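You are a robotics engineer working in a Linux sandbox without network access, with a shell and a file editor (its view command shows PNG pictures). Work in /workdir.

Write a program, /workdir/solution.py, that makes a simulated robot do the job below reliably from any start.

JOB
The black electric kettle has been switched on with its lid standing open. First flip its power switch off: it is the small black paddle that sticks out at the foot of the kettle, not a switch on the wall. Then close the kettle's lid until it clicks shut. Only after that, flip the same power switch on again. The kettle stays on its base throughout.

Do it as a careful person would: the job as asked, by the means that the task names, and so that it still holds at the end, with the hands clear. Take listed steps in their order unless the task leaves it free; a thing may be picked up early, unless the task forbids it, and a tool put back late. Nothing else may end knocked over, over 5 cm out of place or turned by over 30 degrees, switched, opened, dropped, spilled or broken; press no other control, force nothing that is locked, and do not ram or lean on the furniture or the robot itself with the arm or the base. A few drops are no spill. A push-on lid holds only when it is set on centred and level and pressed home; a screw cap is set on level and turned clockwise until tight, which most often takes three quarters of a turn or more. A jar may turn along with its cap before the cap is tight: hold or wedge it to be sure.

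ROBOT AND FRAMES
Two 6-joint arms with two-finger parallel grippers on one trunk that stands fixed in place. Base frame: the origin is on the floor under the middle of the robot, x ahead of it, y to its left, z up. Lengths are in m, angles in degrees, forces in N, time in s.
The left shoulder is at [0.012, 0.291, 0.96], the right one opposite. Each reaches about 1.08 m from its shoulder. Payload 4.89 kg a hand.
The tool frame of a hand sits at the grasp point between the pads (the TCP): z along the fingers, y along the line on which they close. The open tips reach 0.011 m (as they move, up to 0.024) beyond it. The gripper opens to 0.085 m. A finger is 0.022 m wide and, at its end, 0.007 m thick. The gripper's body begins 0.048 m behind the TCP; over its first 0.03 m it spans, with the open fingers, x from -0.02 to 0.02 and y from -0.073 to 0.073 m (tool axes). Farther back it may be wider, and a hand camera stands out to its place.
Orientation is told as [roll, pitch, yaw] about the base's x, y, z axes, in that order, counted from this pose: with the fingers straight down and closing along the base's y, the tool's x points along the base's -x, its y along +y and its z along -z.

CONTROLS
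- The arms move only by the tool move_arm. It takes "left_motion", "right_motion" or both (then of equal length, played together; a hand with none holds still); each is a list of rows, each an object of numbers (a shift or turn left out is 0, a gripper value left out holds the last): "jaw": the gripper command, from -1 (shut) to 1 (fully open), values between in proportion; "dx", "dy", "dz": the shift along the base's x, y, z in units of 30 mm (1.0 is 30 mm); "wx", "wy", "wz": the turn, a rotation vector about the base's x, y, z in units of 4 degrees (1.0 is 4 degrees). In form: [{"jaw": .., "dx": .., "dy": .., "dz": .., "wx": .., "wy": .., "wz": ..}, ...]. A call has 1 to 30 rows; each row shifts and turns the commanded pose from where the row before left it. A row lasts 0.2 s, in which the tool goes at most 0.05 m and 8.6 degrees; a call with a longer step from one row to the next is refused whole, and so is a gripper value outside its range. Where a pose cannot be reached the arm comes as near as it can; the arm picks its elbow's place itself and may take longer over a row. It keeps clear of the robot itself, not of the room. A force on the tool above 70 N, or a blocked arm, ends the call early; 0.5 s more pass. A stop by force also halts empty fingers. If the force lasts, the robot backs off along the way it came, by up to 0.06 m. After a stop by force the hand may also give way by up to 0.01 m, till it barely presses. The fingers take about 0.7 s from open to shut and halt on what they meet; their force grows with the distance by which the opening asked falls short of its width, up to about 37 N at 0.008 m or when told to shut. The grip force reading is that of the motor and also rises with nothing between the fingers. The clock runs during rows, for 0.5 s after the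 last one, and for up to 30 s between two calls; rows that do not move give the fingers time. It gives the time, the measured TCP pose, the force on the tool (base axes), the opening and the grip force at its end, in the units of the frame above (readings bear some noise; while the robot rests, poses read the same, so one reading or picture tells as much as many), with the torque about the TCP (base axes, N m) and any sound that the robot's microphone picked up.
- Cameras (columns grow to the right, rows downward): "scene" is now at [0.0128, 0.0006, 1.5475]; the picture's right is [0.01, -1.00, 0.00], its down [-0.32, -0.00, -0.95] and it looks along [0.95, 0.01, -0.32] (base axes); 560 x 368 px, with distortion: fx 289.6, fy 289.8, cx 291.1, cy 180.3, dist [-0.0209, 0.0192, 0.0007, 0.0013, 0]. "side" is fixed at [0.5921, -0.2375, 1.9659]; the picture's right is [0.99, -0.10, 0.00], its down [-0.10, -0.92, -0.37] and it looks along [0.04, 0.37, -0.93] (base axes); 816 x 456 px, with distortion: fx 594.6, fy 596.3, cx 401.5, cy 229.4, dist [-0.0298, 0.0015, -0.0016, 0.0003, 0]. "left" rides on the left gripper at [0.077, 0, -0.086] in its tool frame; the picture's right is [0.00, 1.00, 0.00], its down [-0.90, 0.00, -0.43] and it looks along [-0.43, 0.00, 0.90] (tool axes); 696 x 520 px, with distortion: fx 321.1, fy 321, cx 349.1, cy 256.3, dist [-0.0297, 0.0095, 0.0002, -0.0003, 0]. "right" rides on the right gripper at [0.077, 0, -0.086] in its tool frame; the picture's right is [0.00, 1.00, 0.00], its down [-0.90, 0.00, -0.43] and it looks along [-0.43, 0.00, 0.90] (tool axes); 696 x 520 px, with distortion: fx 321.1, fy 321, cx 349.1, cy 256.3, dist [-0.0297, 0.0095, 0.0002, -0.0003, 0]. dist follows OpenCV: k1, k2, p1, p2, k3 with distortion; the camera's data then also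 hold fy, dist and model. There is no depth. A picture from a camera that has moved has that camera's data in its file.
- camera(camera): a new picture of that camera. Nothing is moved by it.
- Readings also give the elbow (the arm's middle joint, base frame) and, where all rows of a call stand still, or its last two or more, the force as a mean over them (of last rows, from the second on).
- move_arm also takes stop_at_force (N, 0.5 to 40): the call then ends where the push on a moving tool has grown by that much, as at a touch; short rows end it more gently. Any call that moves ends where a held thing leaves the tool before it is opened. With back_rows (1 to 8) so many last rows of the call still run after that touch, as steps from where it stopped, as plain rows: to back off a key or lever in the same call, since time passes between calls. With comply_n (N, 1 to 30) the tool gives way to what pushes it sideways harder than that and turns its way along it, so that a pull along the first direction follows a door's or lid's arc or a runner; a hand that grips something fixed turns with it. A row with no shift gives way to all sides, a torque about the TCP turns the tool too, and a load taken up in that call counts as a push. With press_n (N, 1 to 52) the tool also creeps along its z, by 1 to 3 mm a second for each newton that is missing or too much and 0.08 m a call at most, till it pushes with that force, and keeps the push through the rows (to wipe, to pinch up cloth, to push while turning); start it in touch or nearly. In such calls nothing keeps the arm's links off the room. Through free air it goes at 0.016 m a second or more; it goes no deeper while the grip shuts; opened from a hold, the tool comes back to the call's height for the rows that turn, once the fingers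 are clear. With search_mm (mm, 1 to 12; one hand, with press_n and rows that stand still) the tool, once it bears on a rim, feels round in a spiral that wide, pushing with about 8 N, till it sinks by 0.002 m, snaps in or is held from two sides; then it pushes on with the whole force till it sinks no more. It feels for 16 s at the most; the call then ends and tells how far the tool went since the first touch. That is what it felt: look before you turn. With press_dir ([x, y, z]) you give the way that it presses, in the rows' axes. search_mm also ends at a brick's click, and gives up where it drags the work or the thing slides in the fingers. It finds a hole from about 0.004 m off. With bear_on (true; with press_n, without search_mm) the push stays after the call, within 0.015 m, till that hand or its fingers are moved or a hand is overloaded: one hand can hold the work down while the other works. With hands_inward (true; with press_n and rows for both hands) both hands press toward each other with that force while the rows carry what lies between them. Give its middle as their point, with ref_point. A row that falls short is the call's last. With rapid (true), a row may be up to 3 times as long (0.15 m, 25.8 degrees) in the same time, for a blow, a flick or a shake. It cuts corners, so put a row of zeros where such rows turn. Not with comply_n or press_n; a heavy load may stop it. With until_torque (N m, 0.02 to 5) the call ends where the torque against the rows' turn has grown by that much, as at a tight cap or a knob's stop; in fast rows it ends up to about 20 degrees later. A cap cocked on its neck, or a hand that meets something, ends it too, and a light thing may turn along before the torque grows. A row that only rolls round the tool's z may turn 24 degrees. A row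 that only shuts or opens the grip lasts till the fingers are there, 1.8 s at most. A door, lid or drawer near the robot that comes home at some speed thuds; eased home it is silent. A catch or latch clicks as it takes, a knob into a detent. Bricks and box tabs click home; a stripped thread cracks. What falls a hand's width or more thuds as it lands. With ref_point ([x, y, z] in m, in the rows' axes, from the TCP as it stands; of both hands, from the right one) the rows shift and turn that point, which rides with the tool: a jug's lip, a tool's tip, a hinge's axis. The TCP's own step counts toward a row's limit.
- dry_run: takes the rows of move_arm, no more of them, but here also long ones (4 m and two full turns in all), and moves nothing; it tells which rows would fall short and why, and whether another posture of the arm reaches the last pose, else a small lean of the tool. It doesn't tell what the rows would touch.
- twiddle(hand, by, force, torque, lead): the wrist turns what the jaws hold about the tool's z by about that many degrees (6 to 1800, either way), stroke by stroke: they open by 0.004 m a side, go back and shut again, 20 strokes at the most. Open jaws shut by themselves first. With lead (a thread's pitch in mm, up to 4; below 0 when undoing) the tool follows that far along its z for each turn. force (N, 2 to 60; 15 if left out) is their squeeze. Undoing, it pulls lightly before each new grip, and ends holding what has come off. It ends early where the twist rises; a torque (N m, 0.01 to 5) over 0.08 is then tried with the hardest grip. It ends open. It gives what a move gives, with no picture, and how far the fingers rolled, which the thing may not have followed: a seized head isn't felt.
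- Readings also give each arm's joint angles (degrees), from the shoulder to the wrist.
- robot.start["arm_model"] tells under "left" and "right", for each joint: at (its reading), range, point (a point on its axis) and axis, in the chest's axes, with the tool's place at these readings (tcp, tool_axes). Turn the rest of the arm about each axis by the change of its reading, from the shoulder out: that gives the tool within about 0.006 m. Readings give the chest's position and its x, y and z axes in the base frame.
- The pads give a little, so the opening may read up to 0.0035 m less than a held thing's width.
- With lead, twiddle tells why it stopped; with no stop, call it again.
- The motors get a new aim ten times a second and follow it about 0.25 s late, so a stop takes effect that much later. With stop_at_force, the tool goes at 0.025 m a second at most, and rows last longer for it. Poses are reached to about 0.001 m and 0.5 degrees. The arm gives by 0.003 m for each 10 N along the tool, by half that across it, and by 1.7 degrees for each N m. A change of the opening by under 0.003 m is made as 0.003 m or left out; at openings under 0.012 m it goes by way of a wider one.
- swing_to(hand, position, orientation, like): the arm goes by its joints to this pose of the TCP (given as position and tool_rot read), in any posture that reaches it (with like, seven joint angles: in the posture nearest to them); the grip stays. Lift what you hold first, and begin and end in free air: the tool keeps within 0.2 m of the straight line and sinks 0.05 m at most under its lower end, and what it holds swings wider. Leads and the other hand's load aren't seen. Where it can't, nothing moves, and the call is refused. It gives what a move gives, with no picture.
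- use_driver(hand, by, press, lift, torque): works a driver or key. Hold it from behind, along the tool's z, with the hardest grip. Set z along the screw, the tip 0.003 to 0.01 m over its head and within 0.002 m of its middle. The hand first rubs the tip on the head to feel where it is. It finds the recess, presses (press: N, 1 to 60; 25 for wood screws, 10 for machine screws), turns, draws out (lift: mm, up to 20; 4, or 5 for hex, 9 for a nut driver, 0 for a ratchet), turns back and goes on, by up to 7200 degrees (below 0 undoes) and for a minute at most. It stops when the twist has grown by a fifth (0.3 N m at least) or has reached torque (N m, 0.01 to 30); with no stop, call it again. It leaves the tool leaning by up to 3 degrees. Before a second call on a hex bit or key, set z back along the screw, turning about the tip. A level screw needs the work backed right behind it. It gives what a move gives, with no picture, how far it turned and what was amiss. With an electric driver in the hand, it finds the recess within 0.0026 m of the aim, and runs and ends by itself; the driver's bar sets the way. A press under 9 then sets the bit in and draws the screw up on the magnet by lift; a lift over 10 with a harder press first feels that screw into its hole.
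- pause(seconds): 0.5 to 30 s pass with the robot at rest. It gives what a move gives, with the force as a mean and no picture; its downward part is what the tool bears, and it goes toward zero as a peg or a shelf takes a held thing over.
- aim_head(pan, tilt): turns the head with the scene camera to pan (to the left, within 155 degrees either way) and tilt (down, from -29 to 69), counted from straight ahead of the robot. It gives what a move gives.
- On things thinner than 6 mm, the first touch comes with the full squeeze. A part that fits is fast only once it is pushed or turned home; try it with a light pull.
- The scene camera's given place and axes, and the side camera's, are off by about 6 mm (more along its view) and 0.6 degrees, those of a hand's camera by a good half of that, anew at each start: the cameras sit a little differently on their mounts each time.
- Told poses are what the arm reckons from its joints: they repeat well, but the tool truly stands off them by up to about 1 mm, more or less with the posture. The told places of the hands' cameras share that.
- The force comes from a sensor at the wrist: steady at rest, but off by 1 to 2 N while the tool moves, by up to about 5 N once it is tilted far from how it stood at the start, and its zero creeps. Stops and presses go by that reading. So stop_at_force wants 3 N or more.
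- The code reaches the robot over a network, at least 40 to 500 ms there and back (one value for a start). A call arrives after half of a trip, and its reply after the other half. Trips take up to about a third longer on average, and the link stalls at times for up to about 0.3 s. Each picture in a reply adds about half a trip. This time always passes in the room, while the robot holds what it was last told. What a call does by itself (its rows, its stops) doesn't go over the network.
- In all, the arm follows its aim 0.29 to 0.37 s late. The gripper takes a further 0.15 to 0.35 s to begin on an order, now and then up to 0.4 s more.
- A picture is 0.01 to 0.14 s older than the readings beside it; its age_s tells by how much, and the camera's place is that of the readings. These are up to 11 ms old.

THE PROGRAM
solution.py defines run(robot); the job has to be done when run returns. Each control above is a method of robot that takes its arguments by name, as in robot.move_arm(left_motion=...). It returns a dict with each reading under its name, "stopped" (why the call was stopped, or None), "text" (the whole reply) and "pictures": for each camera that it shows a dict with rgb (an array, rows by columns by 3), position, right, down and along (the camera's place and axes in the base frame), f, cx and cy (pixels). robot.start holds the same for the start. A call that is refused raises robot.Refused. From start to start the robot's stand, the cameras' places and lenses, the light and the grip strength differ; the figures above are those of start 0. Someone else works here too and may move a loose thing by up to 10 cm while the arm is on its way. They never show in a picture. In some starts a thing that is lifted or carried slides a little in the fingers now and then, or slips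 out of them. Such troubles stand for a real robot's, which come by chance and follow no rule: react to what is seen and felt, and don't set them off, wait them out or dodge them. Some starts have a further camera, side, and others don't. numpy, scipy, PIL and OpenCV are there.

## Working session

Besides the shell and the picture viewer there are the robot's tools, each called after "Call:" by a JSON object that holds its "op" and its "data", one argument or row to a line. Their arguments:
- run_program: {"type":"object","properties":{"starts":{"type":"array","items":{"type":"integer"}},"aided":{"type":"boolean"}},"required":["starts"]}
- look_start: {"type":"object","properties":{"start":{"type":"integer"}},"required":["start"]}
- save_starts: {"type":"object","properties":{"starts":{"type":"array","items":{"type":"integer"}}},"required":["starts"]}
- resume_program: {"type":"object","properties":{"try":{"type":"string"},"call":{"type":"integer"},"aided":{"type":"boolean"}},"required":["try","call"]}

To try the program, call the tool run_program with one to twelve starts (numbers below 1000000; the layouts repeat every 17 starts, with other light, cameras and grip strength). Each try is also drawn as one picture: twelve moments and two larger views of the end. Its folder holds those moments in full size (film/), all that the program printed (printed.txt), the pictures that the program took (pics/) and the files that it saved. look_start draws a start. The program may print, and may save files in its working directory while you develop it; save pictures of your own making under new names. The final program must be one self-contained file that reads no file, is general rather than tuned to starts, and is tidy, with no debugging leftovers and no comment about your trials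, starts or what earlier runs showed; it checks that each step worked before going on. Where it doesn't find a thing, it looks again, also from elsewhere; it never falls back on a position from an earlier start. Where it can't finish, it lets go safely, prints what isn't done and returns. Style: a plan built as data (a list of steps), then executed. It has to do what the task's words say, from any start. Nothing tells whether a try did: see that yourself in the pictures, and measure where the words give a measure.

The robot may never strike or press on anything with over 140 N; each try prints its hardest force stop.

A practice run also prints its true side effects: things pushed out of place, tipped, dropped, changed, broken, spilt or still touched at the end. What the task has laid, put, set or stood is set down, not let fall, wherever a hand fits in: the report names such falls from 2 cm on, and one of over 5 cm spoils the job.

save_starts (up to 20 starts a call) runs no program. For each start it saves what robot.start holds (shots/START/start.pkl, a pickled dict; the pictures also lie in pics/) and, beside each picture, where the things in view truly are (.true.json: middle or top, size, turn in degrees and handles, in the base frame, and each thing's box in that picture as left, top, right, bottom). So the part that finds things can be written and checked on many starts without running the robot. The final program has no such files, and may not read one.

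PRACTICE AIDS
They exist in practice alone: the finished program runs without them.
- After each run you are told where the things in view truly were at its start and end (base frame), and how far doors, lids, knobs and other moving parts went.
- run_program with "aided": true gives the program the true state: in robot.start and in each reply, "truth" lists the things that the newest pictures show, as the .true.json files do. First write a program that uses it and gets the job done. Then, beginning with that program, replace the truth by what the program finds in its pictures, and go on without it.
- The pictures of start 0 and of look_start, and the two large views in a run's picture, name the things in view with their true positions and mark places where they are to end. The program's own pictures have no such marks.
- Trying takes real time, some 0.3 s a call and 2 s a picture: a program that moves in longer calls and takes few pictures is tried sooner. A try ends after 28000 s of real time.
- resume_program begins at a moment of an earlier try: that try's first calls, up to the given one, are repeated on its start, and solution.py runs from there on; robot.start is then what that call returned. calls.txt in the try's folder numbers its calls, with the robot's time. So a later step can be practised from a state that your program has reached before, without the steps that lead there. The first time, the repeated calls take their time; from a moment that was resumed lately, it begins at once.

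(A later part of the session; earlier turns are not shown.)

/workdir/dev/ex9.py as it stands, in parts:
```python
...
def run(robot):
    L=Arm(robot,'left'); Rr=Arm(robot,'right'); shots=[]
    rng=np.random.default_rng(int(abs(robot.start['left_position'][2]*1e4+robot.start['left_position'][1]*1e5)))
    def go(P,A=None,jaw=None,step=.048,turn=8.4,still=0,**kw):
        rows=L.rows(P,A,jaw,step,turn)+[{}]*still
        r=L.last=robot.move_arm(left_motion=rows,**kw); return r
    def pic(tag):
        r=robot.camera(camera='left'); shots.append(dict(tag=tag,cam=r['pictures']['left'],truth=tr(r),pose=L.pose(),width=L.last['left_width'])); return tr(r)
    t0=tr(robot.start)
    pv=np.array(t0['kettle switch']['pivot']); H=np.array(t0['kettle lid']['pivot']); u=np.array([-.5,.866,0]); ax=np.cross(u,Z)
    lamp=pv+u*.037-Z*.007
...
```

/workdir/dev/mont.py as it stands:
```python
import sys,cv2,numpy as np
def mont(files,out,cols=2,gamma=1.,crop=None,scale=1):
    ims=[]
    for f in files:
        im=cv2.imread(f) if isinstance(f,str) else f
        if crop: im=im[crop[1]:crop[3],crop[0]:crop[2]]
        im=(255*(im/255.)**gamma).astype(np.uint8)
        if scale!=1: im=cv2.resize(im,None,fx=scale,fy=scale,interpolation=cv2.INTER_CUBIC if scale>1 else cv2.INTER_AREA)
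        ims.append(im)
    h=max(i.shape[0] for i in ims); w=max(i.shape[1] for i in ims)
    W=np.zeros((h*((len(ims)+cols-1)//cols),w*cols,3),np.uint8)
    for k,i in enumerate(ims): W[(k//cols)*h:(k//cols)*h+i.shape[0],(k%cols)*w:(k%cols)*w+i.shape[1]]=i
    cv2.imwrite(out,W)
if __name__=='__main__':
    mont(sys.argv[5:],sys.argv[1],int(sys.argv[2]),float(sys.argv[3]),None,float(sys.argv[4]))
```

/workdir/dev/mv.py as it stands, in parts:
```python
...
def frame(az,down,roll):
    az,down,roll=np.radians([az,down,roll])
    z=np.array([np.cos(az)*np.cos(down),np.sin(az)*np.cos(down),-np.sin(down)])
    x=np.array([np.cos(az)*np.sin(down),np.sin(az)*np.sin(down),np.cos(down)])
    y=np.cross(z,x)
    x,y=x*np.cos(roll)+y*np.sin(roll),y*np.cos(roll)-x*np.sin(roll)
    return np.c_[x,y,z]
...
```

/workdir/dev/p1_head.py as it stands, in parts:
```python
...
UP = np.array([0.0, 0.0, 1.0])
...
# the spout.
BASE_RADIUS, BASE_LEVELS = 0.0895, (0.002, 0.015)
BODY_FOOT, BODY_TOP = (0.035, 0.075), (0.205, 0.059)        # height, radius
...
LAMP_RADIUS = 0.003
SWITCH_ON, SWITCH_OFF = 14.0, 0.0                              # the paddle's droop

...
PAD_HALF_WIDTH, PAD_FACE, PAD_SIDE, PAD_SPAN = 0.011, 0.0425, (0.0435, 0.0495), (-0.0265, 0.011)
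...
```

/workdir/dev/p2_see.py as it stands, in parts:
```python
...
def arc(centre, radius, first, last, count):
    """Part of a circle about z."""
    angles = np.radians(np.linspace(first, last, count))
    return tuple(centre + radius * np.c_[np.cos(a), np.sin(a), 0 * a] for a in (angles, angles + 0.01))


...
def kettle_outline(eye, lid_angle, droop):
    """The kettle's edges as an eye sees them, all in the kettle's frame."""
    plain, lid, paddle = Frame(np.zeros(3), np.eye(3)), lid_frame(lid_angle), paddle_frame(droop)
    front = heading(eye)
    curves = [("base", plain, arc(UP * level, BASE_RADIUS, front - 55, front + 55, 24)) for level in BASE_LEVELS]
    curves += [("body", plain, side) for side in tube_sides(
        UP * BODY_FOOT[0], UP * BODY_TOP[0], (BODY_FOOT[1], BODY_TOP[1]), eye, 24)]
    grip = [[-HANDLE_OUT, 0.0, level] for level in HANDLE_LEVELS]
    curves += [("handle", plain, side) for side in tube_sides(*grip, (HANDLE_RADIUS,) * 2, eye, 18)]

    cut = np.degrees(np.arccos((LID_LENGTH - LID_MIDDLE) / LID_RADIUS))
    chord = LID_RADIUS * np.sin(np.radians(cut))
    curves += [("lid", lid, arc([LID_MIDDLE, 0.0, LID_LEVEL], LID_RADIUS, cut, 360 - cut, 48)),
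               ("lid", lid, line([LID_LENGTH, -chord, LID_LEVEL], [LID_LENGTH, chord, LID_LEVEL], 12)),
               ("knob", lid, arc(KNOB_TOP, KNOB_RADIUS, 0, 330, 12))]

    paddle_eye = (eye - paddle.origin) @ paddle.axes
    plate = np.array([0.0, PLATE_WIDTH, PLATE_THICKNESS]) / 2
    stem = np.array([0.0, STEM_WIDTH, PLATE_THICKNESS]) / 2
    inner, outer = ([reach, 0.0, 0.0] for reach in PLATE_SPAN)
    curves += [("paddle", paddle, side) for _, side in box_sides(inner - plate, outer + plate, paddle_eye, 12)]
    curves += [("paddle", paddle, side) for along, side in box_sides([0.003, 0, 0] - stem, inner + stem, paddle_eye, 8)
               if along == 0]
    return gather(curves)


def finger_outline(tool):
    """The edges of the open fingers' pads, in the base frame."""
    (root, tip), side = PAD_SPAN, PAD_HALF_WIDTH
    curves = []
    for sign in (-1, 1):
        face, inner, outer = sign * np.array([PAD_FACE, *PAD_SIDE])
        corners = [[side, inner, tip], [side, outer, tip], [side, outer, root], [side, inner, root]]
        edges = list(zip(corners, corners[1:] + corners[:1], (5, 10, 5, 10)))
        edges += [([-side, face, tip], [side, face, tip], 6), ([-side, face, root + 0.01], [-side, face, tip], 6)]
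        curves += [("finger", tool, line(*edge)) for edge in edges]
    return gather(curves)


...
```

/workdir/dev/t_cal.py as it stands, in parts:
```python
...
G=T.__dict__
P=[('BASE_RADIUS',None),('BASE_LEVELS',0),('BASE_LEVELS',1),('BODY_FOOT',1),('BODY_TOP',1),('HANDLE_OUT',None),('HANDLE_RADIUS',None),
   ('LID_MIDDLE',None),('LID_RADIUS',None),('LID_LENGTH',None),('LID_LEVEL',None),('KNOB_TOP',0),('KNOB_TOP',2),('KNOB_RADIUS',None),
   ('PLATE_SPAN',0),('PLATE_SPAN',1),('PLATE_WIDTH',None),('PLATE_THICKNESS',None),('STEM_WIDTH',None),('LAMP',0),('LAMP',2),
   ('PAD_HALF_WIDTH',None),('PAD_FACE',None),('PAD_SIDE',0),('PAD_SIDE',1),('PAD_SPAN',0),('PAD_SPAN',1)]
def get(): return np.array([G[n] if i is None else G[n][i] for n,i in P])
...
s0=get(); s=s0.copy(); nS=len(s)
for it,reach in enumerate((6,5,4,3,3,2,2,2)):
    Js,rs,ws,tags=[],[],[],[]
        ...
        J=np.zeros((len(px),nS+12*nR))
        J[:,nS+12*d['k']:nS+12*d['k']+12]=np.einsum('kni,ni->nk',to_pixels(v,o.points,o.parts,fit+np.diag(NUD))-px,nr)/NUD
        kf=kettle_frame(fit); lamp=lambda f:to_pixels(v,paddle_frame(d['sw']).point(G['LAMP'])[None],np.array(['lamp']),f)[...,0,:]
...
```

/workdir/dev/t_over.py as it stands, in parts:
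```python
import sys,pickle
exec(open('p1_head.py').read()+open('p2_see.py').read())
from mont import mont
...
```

```bash
cd /workdir/dev && python - <<'EOF'
import re
h=open('p1_head.py').read()
a=h.index("BASE_RADIUS, BASE_LEVELS"); b=h.index("SWITCH_ON, SWITCH_OFF")
h=h[:a]+'''BASE_FOOT, BASE_TOP = (0.0025, 0.095), (0.0225, 0.0885)       # height, radius
BODY_FOOT, BODY_TOP = (0.032, 0.0795), (0.205, 0.0597)
HANDLE_OUT, HANDLE_LEVELS, HANDLE_RADIUS = 0.1266, (0.08, 0.18), 0.0112
HINGE = np.array([-0.0645, 0.0, 0.215])
LID_MIDDLE, LID_RADIUS, LID_LENGTH, LID_LEVEL = 0.061, 0.059, 0.1042, 0.0
KNOB_TOP, KNOB_RADIUS = np.array([0.0745, 0.0, 0.0275]), 0.010   # in the lid's frame
LID_OPEN, LID_SHUT = 82.0, 0.0
PADDLE_BEARING, PIVOT_OUT, PIVOT_LEVEL = 120.0, 0.0745, 0.039
PLATE_SPAN, PLATE_WIDTH, PLATE_THICKNESS, STEM_WIDTH = (0.027, 0.055), 0.0264, 0.003, 0.0114
LAMP = np.array([0.037, 0.0, 0.003])                           # in the paddle's frame
LAMP_RADIUS = 0.003
'''+h[b:]
h=re.sub(r"PAD_HALF_WIDTH, PAD_FACE.*\n","PAD_HALF_WIDTH, PAD_FACE, PAD_TIP = 0.011, 0.0428, 0.0115\nPAD_SIDE, PAD_SPAN = (0.0444, 0.0496), (-0.0262, 0.0085)\n",h)
open('p1_head.py','w').write(h)
s=open('p2_see.py').read()
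s=s.replace('''    curves = [("base", plain, arc(UP * level, BASE_RADIUS, front - 55, front + 55, 24)) for level in BASE_LEVELS]
''','''    curves = [(name, plain, arc(UP * level, radius, front - 70, front + 70, 24))
              for name, (level, radius) in (("base", BASE_FOOT), ("base", BASE_TOP), ("body", BODY_FOOT))]
''')
s=s.replace("edges += [([-side, face, tip], [side, face, tip], 6), ([-side, face, root + 0.01], [-side, face, tip], 6)]","edges += [([-0.8 * side, face, PAD_TIP], [0.8 * side, face, PAD_TIP], 6),\n                  ([-side, face, root + 0.01], [-side, face, tip], 6)]")
open('p2_see.py','w').write(s)
c=open('t_cal.py').read()
c=c.replace("('BASE_RADIUS',None),('BASE_LEVELS',0),('BASE_LEVELS',1),","('BASE_FOOT',0),('BASE_FOOT',1),('BASE_TOP',0),('BASE_TOP',1),('BODY_FOOT',0),('PIVOT_OUT',None),('HINGE',0),('HINGE',2),").replace("('PAD_HALF_WIDTH',None),","('PAD_TIP',None),").replace("(6,5,4,3,3,2,2,2)","(5,4,3,3,2,2)").replace("('PIVOT_OUT',None),","")
open('t_cal.py','w').write(c)
EOF
python t_cal.py | tr '\n' ';' | sed 's/;\(_\?start\|k[123] \|o[fn]\|lid_\|shut\)/\n\1/g'
```

```text
BASE_FOOT 0 2.5 -> 2.7;BASE_FOOT 1 95.0 -> 94.8;BASE_TOP 0 22.5 -> 22.7;BASE_TOP 1 88.5 -> 88.0;BODY_FOOT 0 32.0 -> 33.1;HINGE 0 -64.5 -> -64.0;HINGE 2 215.0 -> 214.2;BODY_FOOT 1 79.5 -> 79.5;BODY_TOP 1 59.7 -> 59.7;HANDLE_OUT None 126.6 -> 126.2;HANDLE_RADIUS None 11.2 -> 11.3;LID_MIDDLE None 61.0 -> 61.7;LID_RADIUS None 59.0 -> 59.0;LID_LENGTH None 104.2 -> 104.8;LID_LEVEL None 0.0 -> 0.6;KNOB_TOP 0 74.5 -> 75.0;KNOB_TOP 2 27.5 -> 28.1;KNOB_RADIUS None 10.0 -> 9.7;PLATE_SPAN 0 27.0 -> 25.4;PLATE_SPAN 1 55.0 -> 54.0;PLATE_WIDTH None 26.4 -> 26.3;PLATE_THICKNESS None 3.0 -> 2.9;STEM_WIDTH None 11.4 -> 11.2;LAMP 0 37.0 -> 36.4;LAMP 2 3.0 -> 3.2;PAD_TIP None 11.5 -> 12.1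;PAD_FACE None 42.8 -> 42.6;PAD_SIDE 0 44.4 -> 44.0;PAD_SIDE 1 49.6 -> 49.3;PAD_SPAN 0 -26.2 -> -25.6;PAD_SPAN 1 8.5 -> 8.6
start10 [-0.5   0.35 -0.46] -0.25 [ 0.14 -6.07] [-0.1  -0.42  2.26] [ 0.62 -0.35 -0.1 ]
start11 [-0.65  0.09  0.25] -0.27 [-4.55 -4.55] [-0.77 -1.41  2.4 ] [ 0.09 -0.48  0.  ]
_start4 [-0.71  0.63 -0.23] -0.31 [-4.59 -4.09] [-1.32  4.5  -0.24] [-0.11 -0.35  0.21]
_start5 [-0.58  0.33 -0.04] -0.34 [-4.29 -4.08] [-0.94 -0.28 -4.86] [0.22 0.02 0.31]
_start6 [-0.36  0.28 -0.3 ] -0.35 [-4.07 -4.14] [-0.96  0.56 -3.44] [ 0.04  0.07 -0.31]
_start7 [-0.13  0.15  0.42] -0.53 [-3.47 -3.99] [ 0.51  1.86 -4.5 ] [ 0.13 -0.09 -0.11]
_start8 [-0.36  0.06  0.15] -0.5 [-4.02 -4.01] [-1.57  0.65 -1.62] [-0.26 -0.25  0.14]
_start9 [-0.33 -0.02  0.07] -0.46 [-4.15 -3.92] [ 3.17 -0.56  3.94] [ 0.04 -0.18  0.42]
k1          base:0.83(48) body:0.74(65) handle:0.73(27) lid:0.94(22) knob:0.83(1) paddle:0.76(64) finger:0.74(84) lamp:1.00(2)
off_near    base:0.86(47) body:0.68(45) paddle:0.64(64) finger:0.81(84) lamp:0.88(2)
off_after   base:0.84(45) body:0.73(42) paddle:0.74(64) finger:0.83(84)
k2          base:0.86(48) body:0.68(72) handle:0.69(28) lid:0.67(26) paddle:0.82(64) finger:0.88(84)
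lid_side    base:0.80(48) body:0.69(72) handle:0.67(36) lid:0.84(60) knob:0.86(12) paddle:0.77(64) finger:0.87(84)
lid_front   base:0.94(48) body:0.73(72) handle:0.73(36) lid:0.99(60) knob:0.79(12) paddle:0.83(64) finger:0.79(84)
shut_front  base:0.94(48) body:0.80(72) handle:0.76(36) lid:0.47(60) knob:0.89(12) paddle:0.83(64) finger:0.85(84)
shut_side   base:0.83(48) body:0.66(72) handle:0.61(36) lid:0.65(60) knob:0.89(12) paddle:0.74(64) finger:0.85(84)
k3          base:0.79(48) body:0.75(62) handle:0.83(26) lid:0.75(50) knob:0.80(12) paddle:0.78(64) finger:0.87(84)
on_near     base:0.83(46) body:0.73(42) paddle:0.72(64) finger:0.72(84)
on_after    base:0.85(46) body:0.72(45) paddle:0.75(64) finger:0.81(84) lamp:1.00(2);
```

View /workdir/pics/m6.png

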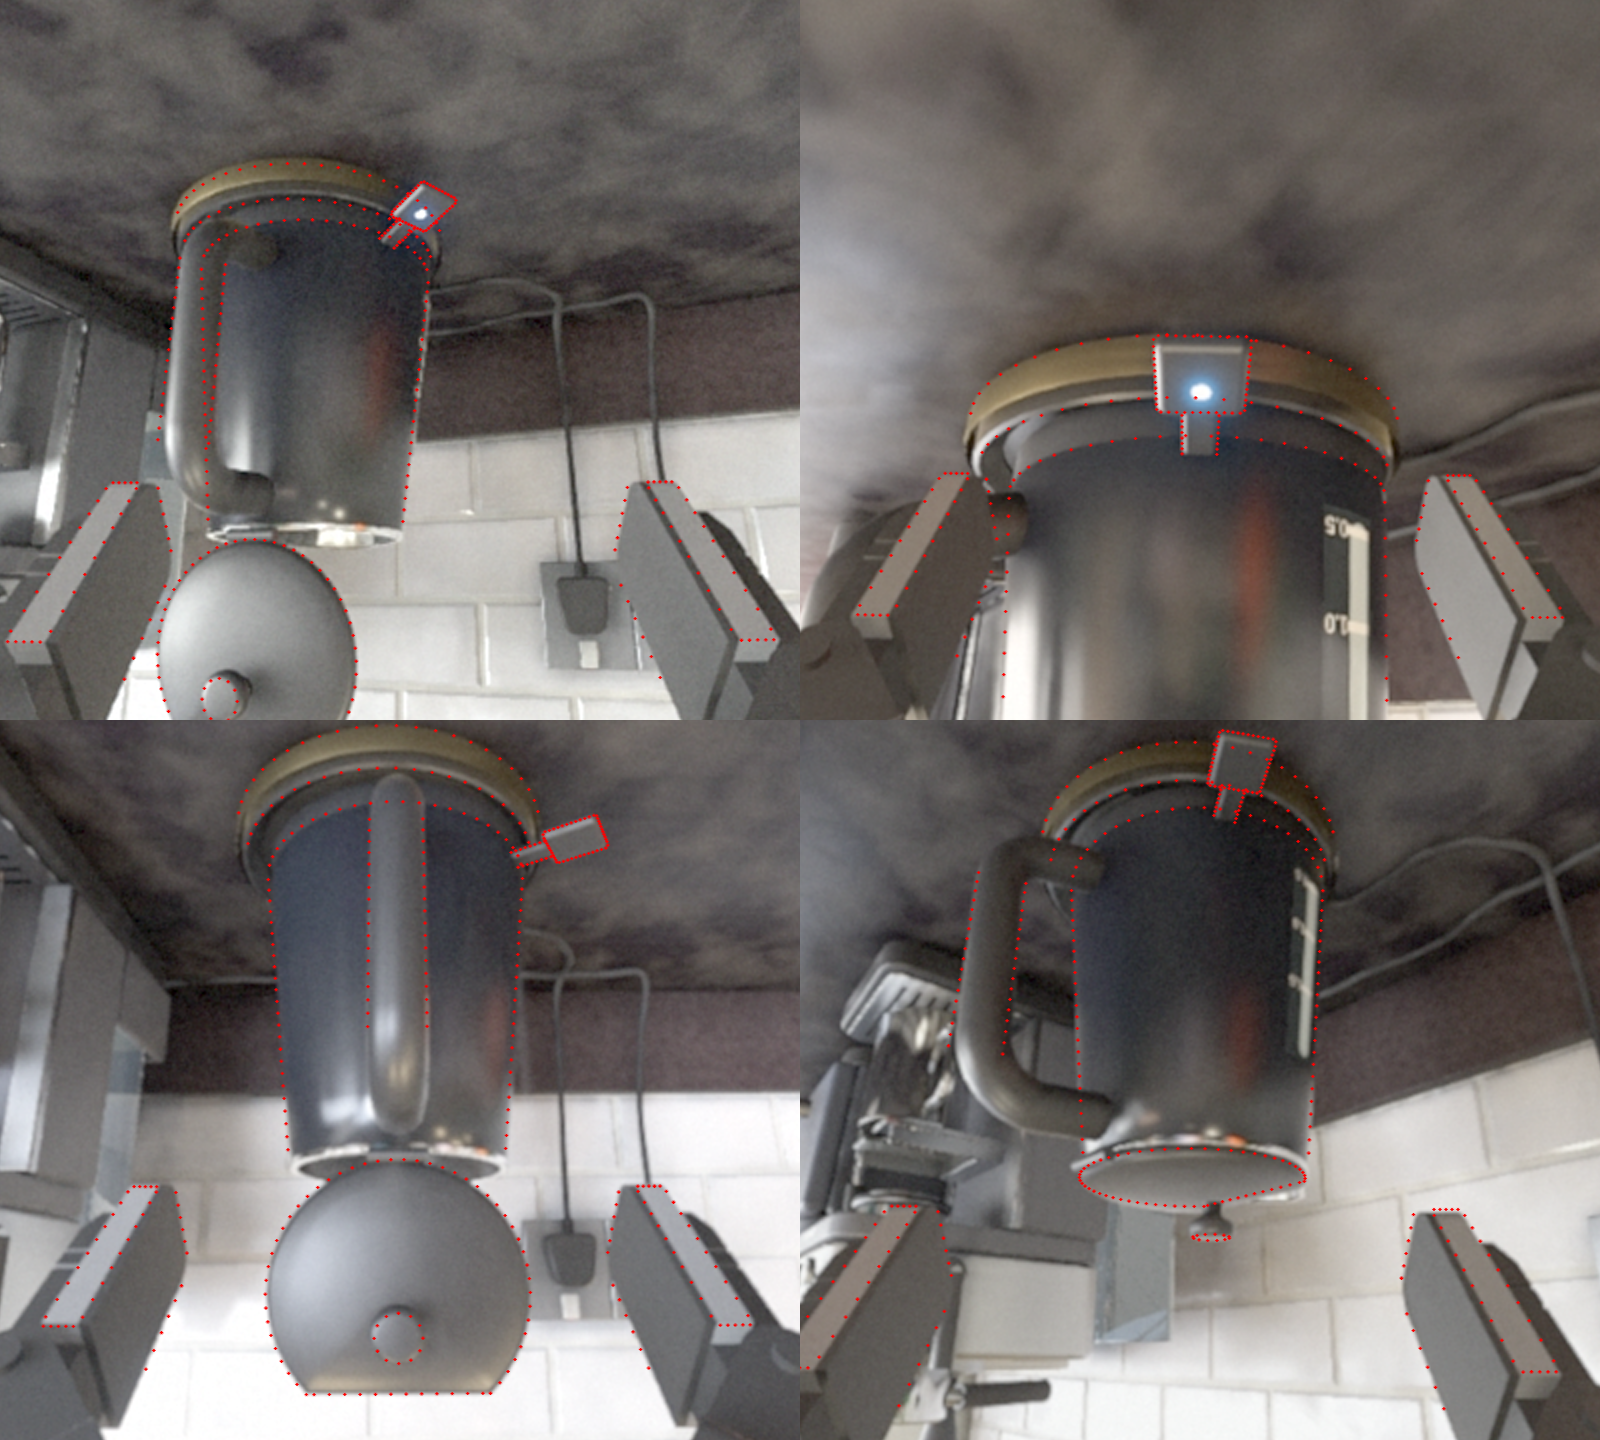

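```bash
cd /workdir/dev && mkdir -p old && cp p1_head.py p2_see.py t_over.py t_cal.py old/ && cat > p1_head.py <<'EOF'
"""Switch the kettle off, click its lid shut, and switch it on again.

The kettle is found by the lamp on its paddle and measured by fitting a model of its outline to
pictures of the left hand's camera. The left hand pinches the paddle and turns it about its pivot;
it tips the lid over with the fingertips and presses it home. Lengths are in m, angles in degrees.
"""
import itertools
from collections import namedtuple
from functools import cached_property, partial

import cv2
import numpy as np
from scipy.spatial.transform import Rotation

AHEAD, LEFT, UP = np.eye(3)

# The kettle's shape. Its frame has the origin on its axis at the worktop's level and x towards
# the spout. Rims are given as height and radius.
BASE_FOOT, BASE_TOP = (0.0027, 0.0948), (0.0227, 0.088)
BODY_FOOT, BODY_TOP = (0.033, 0.0795), (0.205, 0.0597)
HANDLE_OUT, HANDLE_LEVELS, HANDLE_RADIUS = 0.1263, (0.08, 0.18), 0.0113
HINGE = np.array([-0.0645, 0.0, 0.215])
LID_MIDDLE, LID_RADIUS, LID_LENGTH = 0.061, 0.059, 0.1042
KNOB_TOP, KNOB_RADIUS = np.array([0.0745, 0.0, 0.0275]), 0.010   # in the lid's frame
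LID_OPEN, LID_SHUT = 82.0, 0.0
PADDLE_BEARING, PIVOT_OUT, PIVOT_LEVEL = 120.0, 0.0745, 0.039
PLATE_SPAN, PLATE_WIDTH, PLATE_THICKNESS, STEM_WIDTH = (0.0258, 0.0542), 0.0263, 0.003, 0.0112
LAMP, LAMP_RADIUS = np.array([0.0365, 0.0, 0.003]), 0.003        # in the paddle's frame
SWITCH_ON, SWITCH_OFF = 14.0, 0.0                                # the paddle's droop

# The fully open gripper, in its tool frame.
PAD_HALF_WIDTH, PAD_FACE, PAD_TIP = 0.011, 0.0426, 0.012
PAD_SIDE, PAD_SPAN = (0.0442, 0.0494), (-0.0258, 0.0086)
CAMERA_PLACE, CAMERA_LOOK = np.array([0.077, 0.0, -0.086]), np.array([-0.43, 0.0, 0.903])


class NotDone(Exception):
    """A step can't be finished."""


# ---------------------------------------------------------------------------------------- geometry

def unit(vectors):
    return vectors / np.linalg.norm(vectors, axis=-1, keepdims=True)


def turn(axis, degrees):
    """The rotation matrix about an axis, for one angle or for a row of them."""
    return Rotation.from_rotvec(np.multiply.outer(np.radians(degrees), axis)).as_matrix()


def heading(vector):
    return np.degrees(np.arctan2(vector[1], vector[0]))


class Frame(namedtuple("Frame", "origin axes")):
    """A place and three axes (as columns), or a row of such."""

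    def point(self, local):
        return self.origin + self.axes @ local

    def points(self, local):
        return self.origin[..., None, :] + local @ np.swapaxes(self.axes, -1, -2)

    def local(self, point):
        return (point - self.origin) @ self.axes

    def child(self, frame):
        return Frame(self.point(frame.origin), self.axes @ frame.axes)

    def shifted(self, by):
        return Frame(self.origin + by, self.axes)


# A fit is a vector: the kettle's place and yaw, the lid's angle, the paddle's droop, how far the
# base lies off the kettle's axis, and the error of the hand camera's mounting (a shift in m and a
# turn in radians, in the camera's axes). Most functions also take a row of fits.
X, Y, Z, YAW, LID, DROOP, BASE_X, BASE_Y, MOUNT_X, MOUNT_Y, MOUNT_Z = range(11)
PLACE, BASE_SHIFT, MOUNT_SHIFT, MOUNT_TURN = slice(0, 3), slice(6, 8), slice(8, 11), slice(11, 14)
FIT_SPREAD = np.array([0.01] * 3 + [5.0, 4.0, 4.0] + [0.003] * 2 + [0.003] * 3 + [0.005] * 3)


def kettle_frame(fit):
    return Frame(fit[..., PLACE], turn(UP, fit[..., YAW]))


def base_frame(fit):
    return kettle_frame(fit).shifted(fit[..., BASE_SHIFT] @ [AHEAD, LEFT])


def lid_frame(fit):
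    """x from the hinge to the lid's front edge, z out of its top."""
    return kettle_frame(fit).child(Frame(HINGE, turn(LEFT, -fit[..., LID])))


def paddle_frame(fit):
    """x from the pivot to the paddle's end, y along the pivot."""
    bearing = turn(UP, PADDLE_BEARING)
    pivot = bearing @ [PIVOT_OUT, 0.0, PIVOT_LEVEL]
    return kettle_frame(fit).child(Frame(pivot, bearing @ turn(LEFT, fit[..., DROOP])))


def grid(fit, changes):
    """The row of fits that has every combination of the changes, given as {index: amounts}."""
    combinations = np.array(list(itertools.product(*changes.values())), float)
    fits = np.tile(fit, (len(combinations), 1))
    fits[:, list(changes)] += combinations
    return fits


def steps(reach, step):
    return np.arange(-round(reach / step), round(reach / step) + 1) * step


EOF
cat > p2_see.py <<'EOF'
# ---------------------------------------------------------------------------------------- pictures

EDGE_BINS, FAINT_EDGE = 8, 0.05


class View:
    """A picture with its camera; tool is given for the left hand's, taken with open fingers."""

    def __init__(self, picture, tool=None):
        self.rgb = np.asarray(picture["rgb"], np.float32)
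        self.eye = np.asarray(picture["position"], float)
        self.axes = np.array([picture["right"], picture["down"], picture["along"]], float)
        self.focal = np.array([picture["f"], picture.get("fy", picture["f"])])
        self.centre = np.array([picture["cx"], picture["cy"]])
        self.lens = np.asarray(picture.get("dist", np.zeros(5)), float)
        self.tool = tool

    def project(self, points, fit):
        q = (points - self.eye) @ self.axes.T - fit[..., None, MOUNT_SHIFT]
        q = q @ np.swapaxes(Rotation.from_rotvec(fit[..., MOUNT_TURN]).as_matrix(), -1, -2)
        depth = np.maximum(q[..., 2], 0.01)
        x, y = q[..., 0] / depth, q[..., 1] / depth
        k1, k2, p1, p2, k3 = self.lens
        r2 = np.minimum(x * x + y * y, 4.0)
        radial = 1 + r2 * (k1 + r2 * (k2 + r2 * k3))
        bent = np.stack([x * radial + 2 * p1 * x * y + p2 * (r2 + 2 * x * x),
                         y * radial + 2 * p2 * x * y + p1 * (r2 + 2 * y * y)], -1)
        return bent * self.focal + self.centre

    def rays(self, pixels):
        plain = (np.reshape(pixels, (-1, 1, 2)) - self.centre) / self.focal
        plain = cv2.undistortPoints(plain, np.eye(3), self.lens).reshape(-1, 2)
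        return unit(np.c_[plain, np.ones(len(plain))] @ self.axes)

    def cells(self, pixels):
        """Rows and columns of pixels; what lies outside the picture comes onto its border."""
        height, width = self.rgb.shape[:2]
        return (np.clip(pixels[..., 1] + 0.5, 0, height - 1).astype(int),
                np.clip(pixels[..., 0] + 0.5, 0, width - 1).astype(int))

    @cached_property
    def shade(self):
        return cv2.GaussianBlur(np.log(self.rgb + 15.0), (0, 0), 0.9)

    @cached_property
    def edge_maps(self):
        """For each direction, how much more of an edge there is at a pixel than round about."""
        gx, gy = (cv2.Sobel(self.shade, cv2.CV_32F, *d, scale=1 / 8) for d in ((1, 0), (0, 1)))
        xx, yy, xy = (cv2.transform(p, np.ones((1, 3))) for p in (gx * gx, gy * gy, gx * gy))
        scale = 1 / (xx + yy + FAINT_EDGE ** 2)
        maps = []
        for angle in np.arange(EDGE_BINS) * np.pi / EDGE_BINS:
            c, s = float(np.cos(angle)), float(np.sin(angle))
            edge = (c * c * xx + s * s * yy + 2 * c * s * xy) * scale
            edge = edge * edge * edge
            maps.append(cv2.GaussianBlur(edge, (0, 0), 1.5) - cv2.blur(edge, (21, 21)))
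        return np.array(maps)

    @cached_property
    def clear(self):
        """Which pixels lie off the picture's border and aren't covered by the open gripper."""
        boxes = [[(-0.02, 0.02), (-0.073, 0.073), (-0.07, -0.046)]]
        for side in (-1, 1):
            boxes += [[(-0.013, 0.013), (side * 0.040, side * 0.057), (-0.03, 0.014)],
                      [(-0.018, 0.018), (side * 0.039, side * 0.080), (-0.055, -0.02)]]
        clear = np.zeros(self.rgb.shape[:2], np.uint8)
        clear[4:-4, 4:-4] = 1
        for box in boxes:
            corners = self.tool.points(np.array(list(itertools.product(*box))))
            pixels = self.project(corners, 0 * FIT_SPREAD)
            cv2.fillConvexPoly(clear, cv2.convexHull(pixels.astype(np.int32)), 0)
        return clear > 0


# ---------------------------------------------------------------------------------------- the lamp

def bright_spots(rgb, radius, count):
    """Pixels and contrasts of the most distinct lone bright dots that have a blue glow."""
    size = 2 * radius + 1
    light = cv2.GaussianBlur(rgb[..., 1] + rgb[..., 2], (0, 0), radius / 6) / 2
    ring = cv2.circle(np.zeros((size, size), np.uint8), (radius, radius), radius, 1)
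    around = cv2.dilate(light, ring)
    contrast = (light - around) / (around + 25)
    blue = rgb[..., 2] - rgb[..., 0]
    glow = cv2.GaussianBlur(blue, (0, 0), 0.6 * radius) - cv2.blur(blue, (4 * size + 1,) * 2)
    peak = contrast == cv2.dilate(contrast, np.ones((size, size), np.uint8))
    rows, columns = np.nonzero(peak & (contrast > 0.3) & (glow > 1.0))
    best = np.argsort(-contrast[rows, columns])[:count]
    return np.c_[columns, rows][best].astype(float), contrast[rows, columns][best]


def lamps_near(view, point, slack, fit):
    """Pixels of what looks like the lit lamp within slack of the point."""
    scale = view.focal[0] / np.linalg.norm(point - view.eye)
    spots = bright_spots(view.rgb, max(4, round(2 * LAMP_RADIUS * scale)), 20)[0]
    return spots[np.linalg.norm(spots - view.project(point[None], fit), axis=1) <= slack * scale]


def meeting_point(eyes, rays):
    across = np.eye(3) - rays[:, :, None] * rays[:, None, :]
    return np.linalg.lstsq(across.sum(0), np.einsum("nij,nj->i", across, eyes), rcond=None)[0]


def lamp_places(views):
    """Places at which three views or more agree on a lamp, the most distinct first."""
    spots = [bright_spots(view.rgb, 4, 8) for view in views]
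    seen = [(view.eye, view.rays(pixels), contrasts)
            for view, (pixels, contrasts) in zip(views, spots) if len(pixels)]
    found = {}
    for (eye_a, rays_a, _), (eye_b, rays_b, _) in itertools.combinations(seen, 2):
        for pair in itertools.product(rays_a, rays_b):
            point = meeting_point(np.array([eye_a, eye_b]), np.array(pair))
            agreeing = []
            for number, (eye, rays, _) in enumerate(seen):
                alignment = rays @ unit(point - eye)
                if alignment.max() > np.cos(np.radians(2.5)):
                    agreeing.append((number, int(alignment.argmax())))
            if len(agreeing) >= 3:
                found[tuple(agreeing)] = sum(seen[n][2][k] for n, k in agreeing)
    return [meeting_point(np.array([seen[n][0] for n, _ in agreeing]),
                          np.array([seen[n][1][k] for n, k in agreeing]))
            for agreeing in sorted(found, key=found.get, reverse=True)]


# ------------------------------------------------------------------------------------- the outline

# A curve is an array of pairs: a point on an expected edge, and a point a little farther along it.
# An outline gives such a curve for each part, in that part's frame.
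KETTLE_PARTS = ("base", "body", "lid", "paddle")


def line(start, end, count):
    start, end = np.asarray(start, float), np.asarray(end, float)
    points = start + (np.arange(count)[:, None] + 0.5) / count * (end - start)
    return np.stack([points, points + 0.001 * unit(end - start)], 1)


def arc(centre, radius, first, last, count):
    """Part of a circle about z."""
    angles = np.radians(np.linspace(first, last, count)[:, None] + [0.0, 0.5])
    return centre + radius * np.stack([np.cos(angles), np.sin(angles), 0 * angles], -1)


def near_rim(rim, eye):
    level, radius = rim
    return arc(UP * level, radius, heading(eye) - 70, heading(eye) + 70, 24)


def upright_sides(axis, foot, top, eye, count):
    """The two lines along which an upright tube or cone ends, seen from the eye."""
    to_eye = (eye - axis) * [1, 1, 0]
    for side in (-1, 1):
        ends = []
        for level, radius in (foot, top):
            grazing = np.degrees(np.arccos(min(radius / np.linalg.norm(to_eye), 0.9)))
            ends.append(axis + UP * level + radius * turn(UP, side * grazing) @ unit(to_eye))
        yield line(*ends, count)


def box_sides(span, width, eye, counts):
    """The edges of a piece of the paddle at which it ends, seen from the eye; counts by axis."""
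    bounds = np.c_[span, [-width / 2, width / 2], [-PLATE_THICKNESS / 2, PLATE_THICKNESS / 2]]
    facing = np.array([eye < bounds[0], eye > bounds[1]])
    for (along, count), i, j in itertools.product(enumerate(counts), (0, 1), (0, 1)):
        a, b = (along + 1) % 3, (along + 2) % 3
        if facing[i, a] != facing[j, b]:
            ends = bounds.copy()
            ends[:, a], ends[:, b] = bounds[i, a], bounds[j, b]
            yield line(*ends, count)


def lid_curves():
    cut = np.arccos((LID_LENGTH - LID_MIDDLE) / LID_RADIUS)
    chord = LID_RADIUS * np.sin(cut)
    return [arc(AHEAD * LID_MIDDLE, LID_RADIUS, np.degrees(cut), 360 - np.degrees(cut), 48),
            line([LID_LENGTH, -chord, 0.0], [LID_LENGTH, chord, 0.0], 12),
            arc(KNOB_TOP, KNOB_RADIUS, 0, 330, 12)]


def finger_curves():
    (root, tip), x = PAD_SPAN, PAD_HALF_WIDTH
    for side in (-1, 1):
        face, inner, outer = side * np.array([PAD_FACE, *PAD_SIDE])
        corners = [[x, inner, tip], [x, outer, tip], [x, outer, root], [x, inner, root]]
        yield from map(line, corners, corners[1:] + corners[:1], (5, 10, 5, 10))
        yield line([-0.8 * x, face, PAD_TIP], [0.8 * x, face, PAD_TIP], 6)
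        yield line([-x, face, root + 0.01], [-x, face, tip], 6)


def outline(view, fit, parts):
    """The edges of these parts as this view sees them."""
    eye, paddle_eye = kettle_frame(fit).local(view.eye), paddle_frame(fit).local(view.eye)
    handle = [(level, HANDLE_RADIUS) for level in HANDLE_LEVELS]
    curves = {
        "base": lambda: [near_rim(BASE_FOOT, eye), near_rim(BASE_TOP, eye)],
        "body": lambda: [near_rim(BODY_FOOT, eye),
                         *upright_sides(0 * UP, BODY_FOOT, BODY_TOP, eye, 24),
                         *upright_sides(-AHEAD * HANDLE_OUT, *handle, eye, 18)],
        "lid": lid_curves,
        "paddle": lambda: [*box_sides(PLATE_SPAN, PLATE_WIDTH, paddle_eye, (12, 11)),
                           *box_sides((0.005, PLATE_SPAN[0]), STEM_WIDTH, paddle_eye, (8,))],
        "fingers": finger_curves,
    }
    return {part: np.concatenate(list(curves[part]())) for part in parts}


def draw(view, curves, fit):
    """The pixels of an outline, its normals there, and which of the pixels can be seen."""
    frames = {"base": base_frame, "body": kettle_frame, "lid": lid_frame, "paddle": paddle_frame,
              "fingers": lambda _: view.tool}
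    pairs = np.concatenate([view.project(frames[part](fit).points(curve.reshape(-1, 3)), fit)
                            for part, curve in curves.items()], -2)
    pixels, along = pairs[..., ::2, :], unit(pairs[..., 1::2, :] - pairs[..., ::2, :] + 1e-9)
    own = np.concatenate([[part == "fingers"] * len(curve) for part, curve in curves.items()])
    return pixels, along[..., ::-1] * [1, -1], view.clear[view.cells(pixels)] | own


# ----------------------------------------------------------------------------------------- fitting

def agreement(view, fits, parts):
    """How well the parts' outline lies on the view's edges, for each of a row of like fits."""
    pixels, normals, seen = draw(view, outline(view, fits.mean(0), parts), fits)
    bins = np.round(np.arctan2(normals[..., 1], normals[..., 0]) / np.pi * EDGE_BINS).astype(int)
    return (view.edge_maps[(bins % EDGE_BINS, *view.cells(pixels))] * seen).sum(-1)


def best_fit(view, fits, parts):
    return fits[agreement(view, fits, parts).argmax()]


def nearest_edges(view, pixels, normals, reach):
    """The way from each pixel along its normal to the likeliest edge, and its weight (0 to 1)."""
    ways = steps(reach + 1, 0.5)
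    profiles = 0
    for aside in (-1.5, 0, 1.5):
        starts = pixels + aside * normals[:, ::-1] * [1, -1]
        probes = (starts[:, None] + ways[:, None] * normals[:, None]).astype(np.float32)
        profiles = profiles + cv2.remap(view.shade, probes, None, cv2.INTER_LINEAR) / 3
    slope = np.linalg.norm(profiles[:, 2:] - profiles[:, :-2], axis=-1)
    before, here, after = slope[:, :-2], slope[:, 1:-1], slope[:, 2:]
    weights = here ** 2 / (here ** 2 + FAINT_EDGE ** 2) * ((here >= before) & (here > after))
    peaks = np.clip((after - before) / np.maximum(2 * here - before - after, 1e-6), -1, 1)
    best = np.arange(len(pixels)), np.argmax(weights * np.exp(-(ways[2:-2] / reach) ** 2), axis=1)
    return (ways[2:-2] + 0.25 * peaks)[best], weights[best]


def refine(view, guess):
    """Pull the outline of the kettle and the fingers onto the view's edges."""
    fit, nudges = guess, FIT_SPREAD / 100
    for reach in (5, 3, 2):
        curves = outline(view, fit, KETTLE_PARTS + ("fingers",))
        pixels, normals, seen = draw(view, curves, fit)
        ways, weights = nearest_edges(view, pixels, normals, reach)
        nudged = draw(view, curves, fit + np.diag(nudges))[0]
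        slopes = np.einsum("kni,ni->nk", nudged - pixels, normals) / nudges
        change = 0 * fit
        for _ in range(5):
            trust = seen * weights / (1 + (3 * (ways - slopes @ change) / reach) ** 2) / 4
            change = np.linalg.solve((slopes.T * trust) @ slopes + np.diag(FIT_SPREAD ** -2.0),
                                     (slopes.T * trust) @ ways + (guess - fit) / FIT_SPREAD ** 2)
        fit = fit + change
    return fit


def support(view, fit, parts):
    """The share of the parts' visible outline that lies on edges."""
    pixels, normals, seen = draw(view, outline(view, fit, parts), fit)
    ways, weights = nearest_edges(view, pixels, normals, 2)
    return np.sum(seen & (np.abs(ways) < 1.2) & (weights > 0.25)) / max(seen.sum(), 30)


def fit_nearby(view, fit, with_lid=False):
    """The fit for a kettle that stands within about a centimetre of the given one."""
    near = steps(0.009, 0.003)
    fit = best_fit(view, grid(fit, {X: near, Y: near, Z: steps(0.006, 0.003)}), KETTLE_PARTS)
    fit = best_fit(view, grid(fit, {
        YAW: steps(6, 1.5), DROOP: np.array([SWITCH_OFF, SWITCH_ON]) - fit[DROOP]}), KETTLE_PARTS)
    fit = best_fit(view, grid(fit, {
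        BASE_X: steps(0.008, 0.002) - fit[BASE_X], BASE_Y: steps(0.008, 0.002) - fit[BASE_Y]}), ["base"])
    if with_lid:
        fit = best_fit(view, grid(fit, {LID: np.arange(0.0, 111.0, 1.5) - fit[LID]}), ["lid"])
    return refine(view, fit)


def guesses_at_lamp(view, fit, place):
    """Rows of fits that put the lamp where the view shows one near this place."""
    eye = view.eye + fit[MOUNT_SHIFT] @ view.axes
    distances = np.linalg.norm(place - eye) + steps(0.12, 0.012)
    for pixel in lamps_near(view, place, 0.14, fit)[:3]:
        ray = view.rays(pixel)[0]
        for yaw in heading(-ray) - PADDLE_BEARING + steps(100, 12.5):
            fits = grid(fit, {YAW: yaw - fit[YAW] + steps(5, 2.5), DROOP: [SWITCH_ON - fit[DROOP]],
                              X: 0 * distances})
            lamps = eye + np.resize(distances, len(fits))[:, None] * ray
            fits[:, PLACE] += lamps - paddle_frame(fits).point(LAMP)
            yield fits


def guesses_around(fit):
    """Rows of fits for a kettle that has been pushed about on the worktop."""
    for yaw in steps(30, 5):
        yield grid(fit, {X: steps(0.12, 0.005), Y: steps(0.12, 0.005), YAW: [yaw]})


def fits_among(view, guesses):
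    """Close fits from the few best of the guesses, the best first."""
    scored = [(scores.max(), fits[scores.argmax()])
              for fits in guesses for scores in [agreement(view, fits, KETTLE_PARTS)]]
    for _, fit in sorted(scored, key=lambda entry: -entry[0])[:3]:
        yield fit_nearby(view, fit)


EOF
cat > t_lib.py <<'EOF'
import sys,pickle,glob,time,json,os
exec(open('p1_head.py').read()+open('p2_see.py').read())
from mont import mont
np.set_printoptions(precision=1,suppress=True,linewidth=200)
def truefit(sh):
    t=sh['truth']; fit=np.zeros(14); fit[:3]=np.array(t['kettle switch']['pivot'])-paddle_frame(fit).origin
    fit[LID]=t['kettle lid']['now'] if 'kettle lid' in t else (0 if sh['tag'].startswith('on') else 82); fit[DROOP]=t['kettle switch']['now']; return fit
def overlay(view,fit,crop=(150,70,550,430),parts=KETTLE_PARTS+('fingers',)):
    im=(255*(view.rgb[:,:,::-1]/255)**.6).astype(np.uint8); im=cv2.resize(im,None,fx=2,fy=2,interpolation=cv2.INTER_CUBIC)
    px,_,seen=draw(view,outline(view,fit,parts),fit)
    for p in px[seen]: cv2.circle(im,tuple(map(int,np.round((p*2+.5)*8))),8,(0,0,255),-1,cv2.LINE_AA,3)
    return im[crop[1]*2:crop[3]*2,crop[0]*2:crop[2]*2]
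MOUNTS=grid(np.zeros(14),{MOUNT_X:steps(.0105,.0015),MOUNT_Y:steps(.0105,.0015),MOUNT_Z:steps(.012,.003)})
def errs(fit,tf):
    pl=[.044,0,0]
    return np.r_[(paddle_frame(fit).point(pl)-paddle_frame(tf).point(pl))@turn(UP,120)*1e3,(lid_frame(fit).origin-lid_frame(tf).origin)*1e3,fit[3:6]-tf[3:6]]
EOF
cat > t_seq.py <<'EOF'
from t_lib import *
rng=np.random.default_rng(0); E={}; S={}; TT={}
for r in sorted(glob.glob('../runs/012_start*')):
    votes=0; fit=np.zeros(14); fit[LID]=82
    for sh in pickle.load(open(r+'/shots.pkl','rb')):
        tag=sh['tag']; t0=time.process_time()
        v=View(sh['cam'],Frame(*sh['pose'])); tf=truefit(sh)
        votes=votes+agreement(v,MOUNTS,['fingers']); fit[8:]=MOUNTS[votes.argmax(),8:]
        if tag=='k1':
            fit=next(fits_among(v,guesses_at_lamp(v,fit,paddle_frame(tf).point(LAMP)+rng.normal(0,.025,3))))
        else:
            fit=fit_nearby(v,fit,tag.startswith(('lid','shut')))
        lit=len(lamps_near(v,paddle_frame(fit).point(LAMP),.008,fit))
        sp=[support(v,fit,[p]) for p in KETTLE_PARTS+('fingers',)]
        TT.setdefault(tag,[]).append(time.process_time()-t0)
        if bool(lit)!=(tf[DROOP]>7): print('lamp wrong',r,tag)
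        E.setdefault(tag,[]).append(errs(fit,tf)); S.setdefault(tag,[]).append(sp)
print('plate radial,lateral,z | hinge xyz | yaw lid droop')
for t in E:
    e=np.array(E[t]); print(f'{t:10s} mean',e.mean(0),'max',abs(e).max(0),'min sup',(np.min(S[t],0)*100).astype(int),'t %.2f'%np.mean(TT[t]))
EOF
python t_seq.py
```

```text
plate radial,lateral,z | hinge xyz | yaw lid droop
k1         mean [-5.  -2.6 -2.2  4.1 -3.2 -2.9 -0.4  0.3 -1.1] max [16.9 15.1 10.9 21.   8.  11.5  1.1  1.2  1.6] min sup [66 67 10 75 61] t 0.31
off_near   mean [-4.2  0.1 -1.6  0.8 -3.6 -1.7 -0.7  0.3 -0.2] max [19.5  1.4  7.7  9.8 17.   7.8  1.2  1.2  0.6] min sup [56 64  0 79 63] t 0.12
off_after  mean [-3.7 -0.6 -3.3  0.8 -2.7 -2.4 -0.8  0.4  1.1] max [27.1  2.  22.6 15.2 21.7 13.9  1.4  1.3 11.3] min sup [45 54  0 77 61] t 0.12
k2         mean [-5.2 -0.  -2.9 -0.  -4.2 -2.  -1.4 -1.   1.2] max [19.4  1.8 13.3  6.1 15.   6.4  2.9  4.1 11.8] min sup [87 63 53 82 63] t 0.11
lid_side   mean [-1.2 -0.2 -1.7 -1.8 -0.6 -0.3 -1.4 -0.6  1.9] max [7.4 2.5 7.  6.7 5.1 2.3 2.2 1.4 9.9] min sup [79 60 63 87 58] t 0.11
lid_front  mean [-0.1 -0.   0.2 -1.   0.  -0.2 -0.6 -0.  -0.5] max [2.2 6.7 3.8 7.3 2.6 2.4 1.1 1.1 3.7] min sup [97 65 91 56 53] t 0.11
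shut_front mean [-0.6 -2.8 -3.2  1.3  1.  -3.6 -0.8  3.  -0.6] max [1.5 4.9 5.5 3.8 2.3 5.8 1.3 3.6 1.1] min sup [93 71 66 83 51] t 0.11
shut_side  mean [-2.2 -0.  -3.1 -1.3 -1.8 -4.1 -1.4  1.9 -1.3] max [4.3 1.8 6.8 5.7 3.4 7.4 1.8 4.2 1.7] min sup [75 71 58 90 58] t 0.11
k3         mean [-2.  -0.3 -1.1  0.4 -1.6 -2.1 -0.4  1.  -1.3] max [3.7 4.9 3.8 7.4 3.2 4.9 1.  4.2 1.8] min sup [85 71 47 87 58] t 0.11
on_near    mean [ 2.1 -0.2  1.4 -2.5  2.   0.9 -0.9  1.  -0.7] max [5.  1.  5.6 5.4 4.  3.1 1.2 4.2 3.4] min sup [81 58  0 77 61] t 0.11
on_after   mean [ 1.3 -0.4  0.3 -1.9  1.4  0.4 -0.9  1.   0.1] max [5.8 1.8 2.1 6.6 4.3 2.1 1.3 4.2 0.6] min sup [81 75  0 74 69] t 0.12
end        mean [-3.3  0.2 -2.2 -0.7 -3.1 -3.6 -1.3  1.  -1.9] max [6.  2.2 4.8 1.9 5.4 5.9 1.6 2.3 2.7] min sup [83 63 56 90 57] t 0.11
```

```bash
cd /workdir/dev && cat > t_m.py <<'EOF'
from t_lib import *
P,s,cal=pickle.load(open('cal.pkl','rb'))
for k,r in enumerate(sorted(glob.glob('../runs/012_start*'))):
    sh=pickle.load(open(r+'/shots.pkl','rb'))[0]
    v=View(sh['cam'],Frame(*sh['pose'])); tf=truefit(sh); tf[6:8]=-.004
    a=agreement(v,MOUNTS,['fingers']); m=MOUNTS[a.argmax()]
    c=tf.copy(); c[8:]=cal[k,6:]; f=refine(v,c)
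    g=tf.copy(); g[8:]=m[8:]; g2=refine(v,g)
    fit=g.copy(); fit[:8]=0; fit[LID]=82
    h=next(fits_among(v,guesses_at_lamp(v,fit,paddle_frame(tf).point(LAMP))))
    print(r[-7:],'cal',c[8:11]*1e3,np.degrees(c[11:]),'grid',m[8:11]*1e3,'%.0f/%.0f'%(a.max(),agreement(v,c[None],['fingers'])[0]),'| from cal',errs(f,tf)[:3],'from grid',errs(g2,tf)[:3],g2[8:11]*1e3,'search',errs(h,tf)[:3],h[6:8]*1e3)
EOF
python t_m.py
```

```text
start10 cal [-0.1 -0.4  2.3] [ 0.6 -0.3 -0.1] grid [0. 0. 3.] 23/28 | from cal [-0.7 -0.9 -0.5] from grid [-0.5  0.4  0.8] [0.2 0.5 2.1] search [-1.9  0.  -3.5] [-6.8 -2.6]
start11 cal [-0.8 -1.4  2.4] [ 0.1 -0.5  0. ] grid [ 0.  -1.5  3. ] 21/21 | from cal [-1.8  0.3  1.2] from grid [-0.6  3.   1.7] [-0.3 -0.9  2.6] search [-2.4  1.3  0.8] [-4.5 -3. ]
_start4 cal [-1.3  4.5 -0.2] [-0.1 -0.3  0.2] grid [-3.  3. -6.] 15/25 | from cal [-1.6 -0.3  0.2] from grid [-2.4  0.3  0.3] [-3.4  3.3 -6.7] search [2.4 6.5 1.6] [-3.8 -3.9]
_start5 cal [-0.9 -0.3 -4.9] [0.2 0.  0.3] grid [ 0.  0. -6.] 17/24 | from cal [-1.7 -0.6  0.7] from grid [-1.1 -0.4  0. ] [-0.6  0.7 -5.1] search [-0.8 -0.3  0.1] [-4.5 -2.9]
_start6 cal [-1.   0.6 -3.4] [ 0.   0.1 -0.3] grid [-1.5  0.  -3. ] 30/28 | from cal [-0.6 -0.6 -0.3] from grid [-0.6 -0.7 -0.4] [-1.3  0.3 -3.4] search [-0.8 -0.6 -0.3] [-5.  -4.2]
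_start7 cal [ 0.5  1.9 -4.5] [ 0.1 -0.1 -0.1] grid [ 0.  3. -6.] 19/25 | from cal [-1.6 -1.1  1.4] from grid [-1.5 -0.8  0.8] [ 0.5  2.4 -5.2] search [-1.5 -0.8  0.8] [-5.3 -3.4]
_start8 cal [-1.6  0.7 -1.6] [-0.3 -0.3  0.1] grid [-1.5  0.  -3. ] 17/26 | from cal [-1.2 -0.5  1.4] from grid [-1.4 -0.1  1.9] [-1.   0.4 -2. ] search [-17.  -13.   -7.5] [-10.2  -6.8]
_start9 cal [ 3.2 -0.6  3.9] [ 0.  -0.2  0.4] grid [3. 0. 3.] 16/24 | from cal [-1.9 -0.1  1.4] from grid [-2.   0.3  1.4] [ 3.4 -0.3  4.1] search [-1.9  0.2  1.4] [-4.9 -3.1]
```

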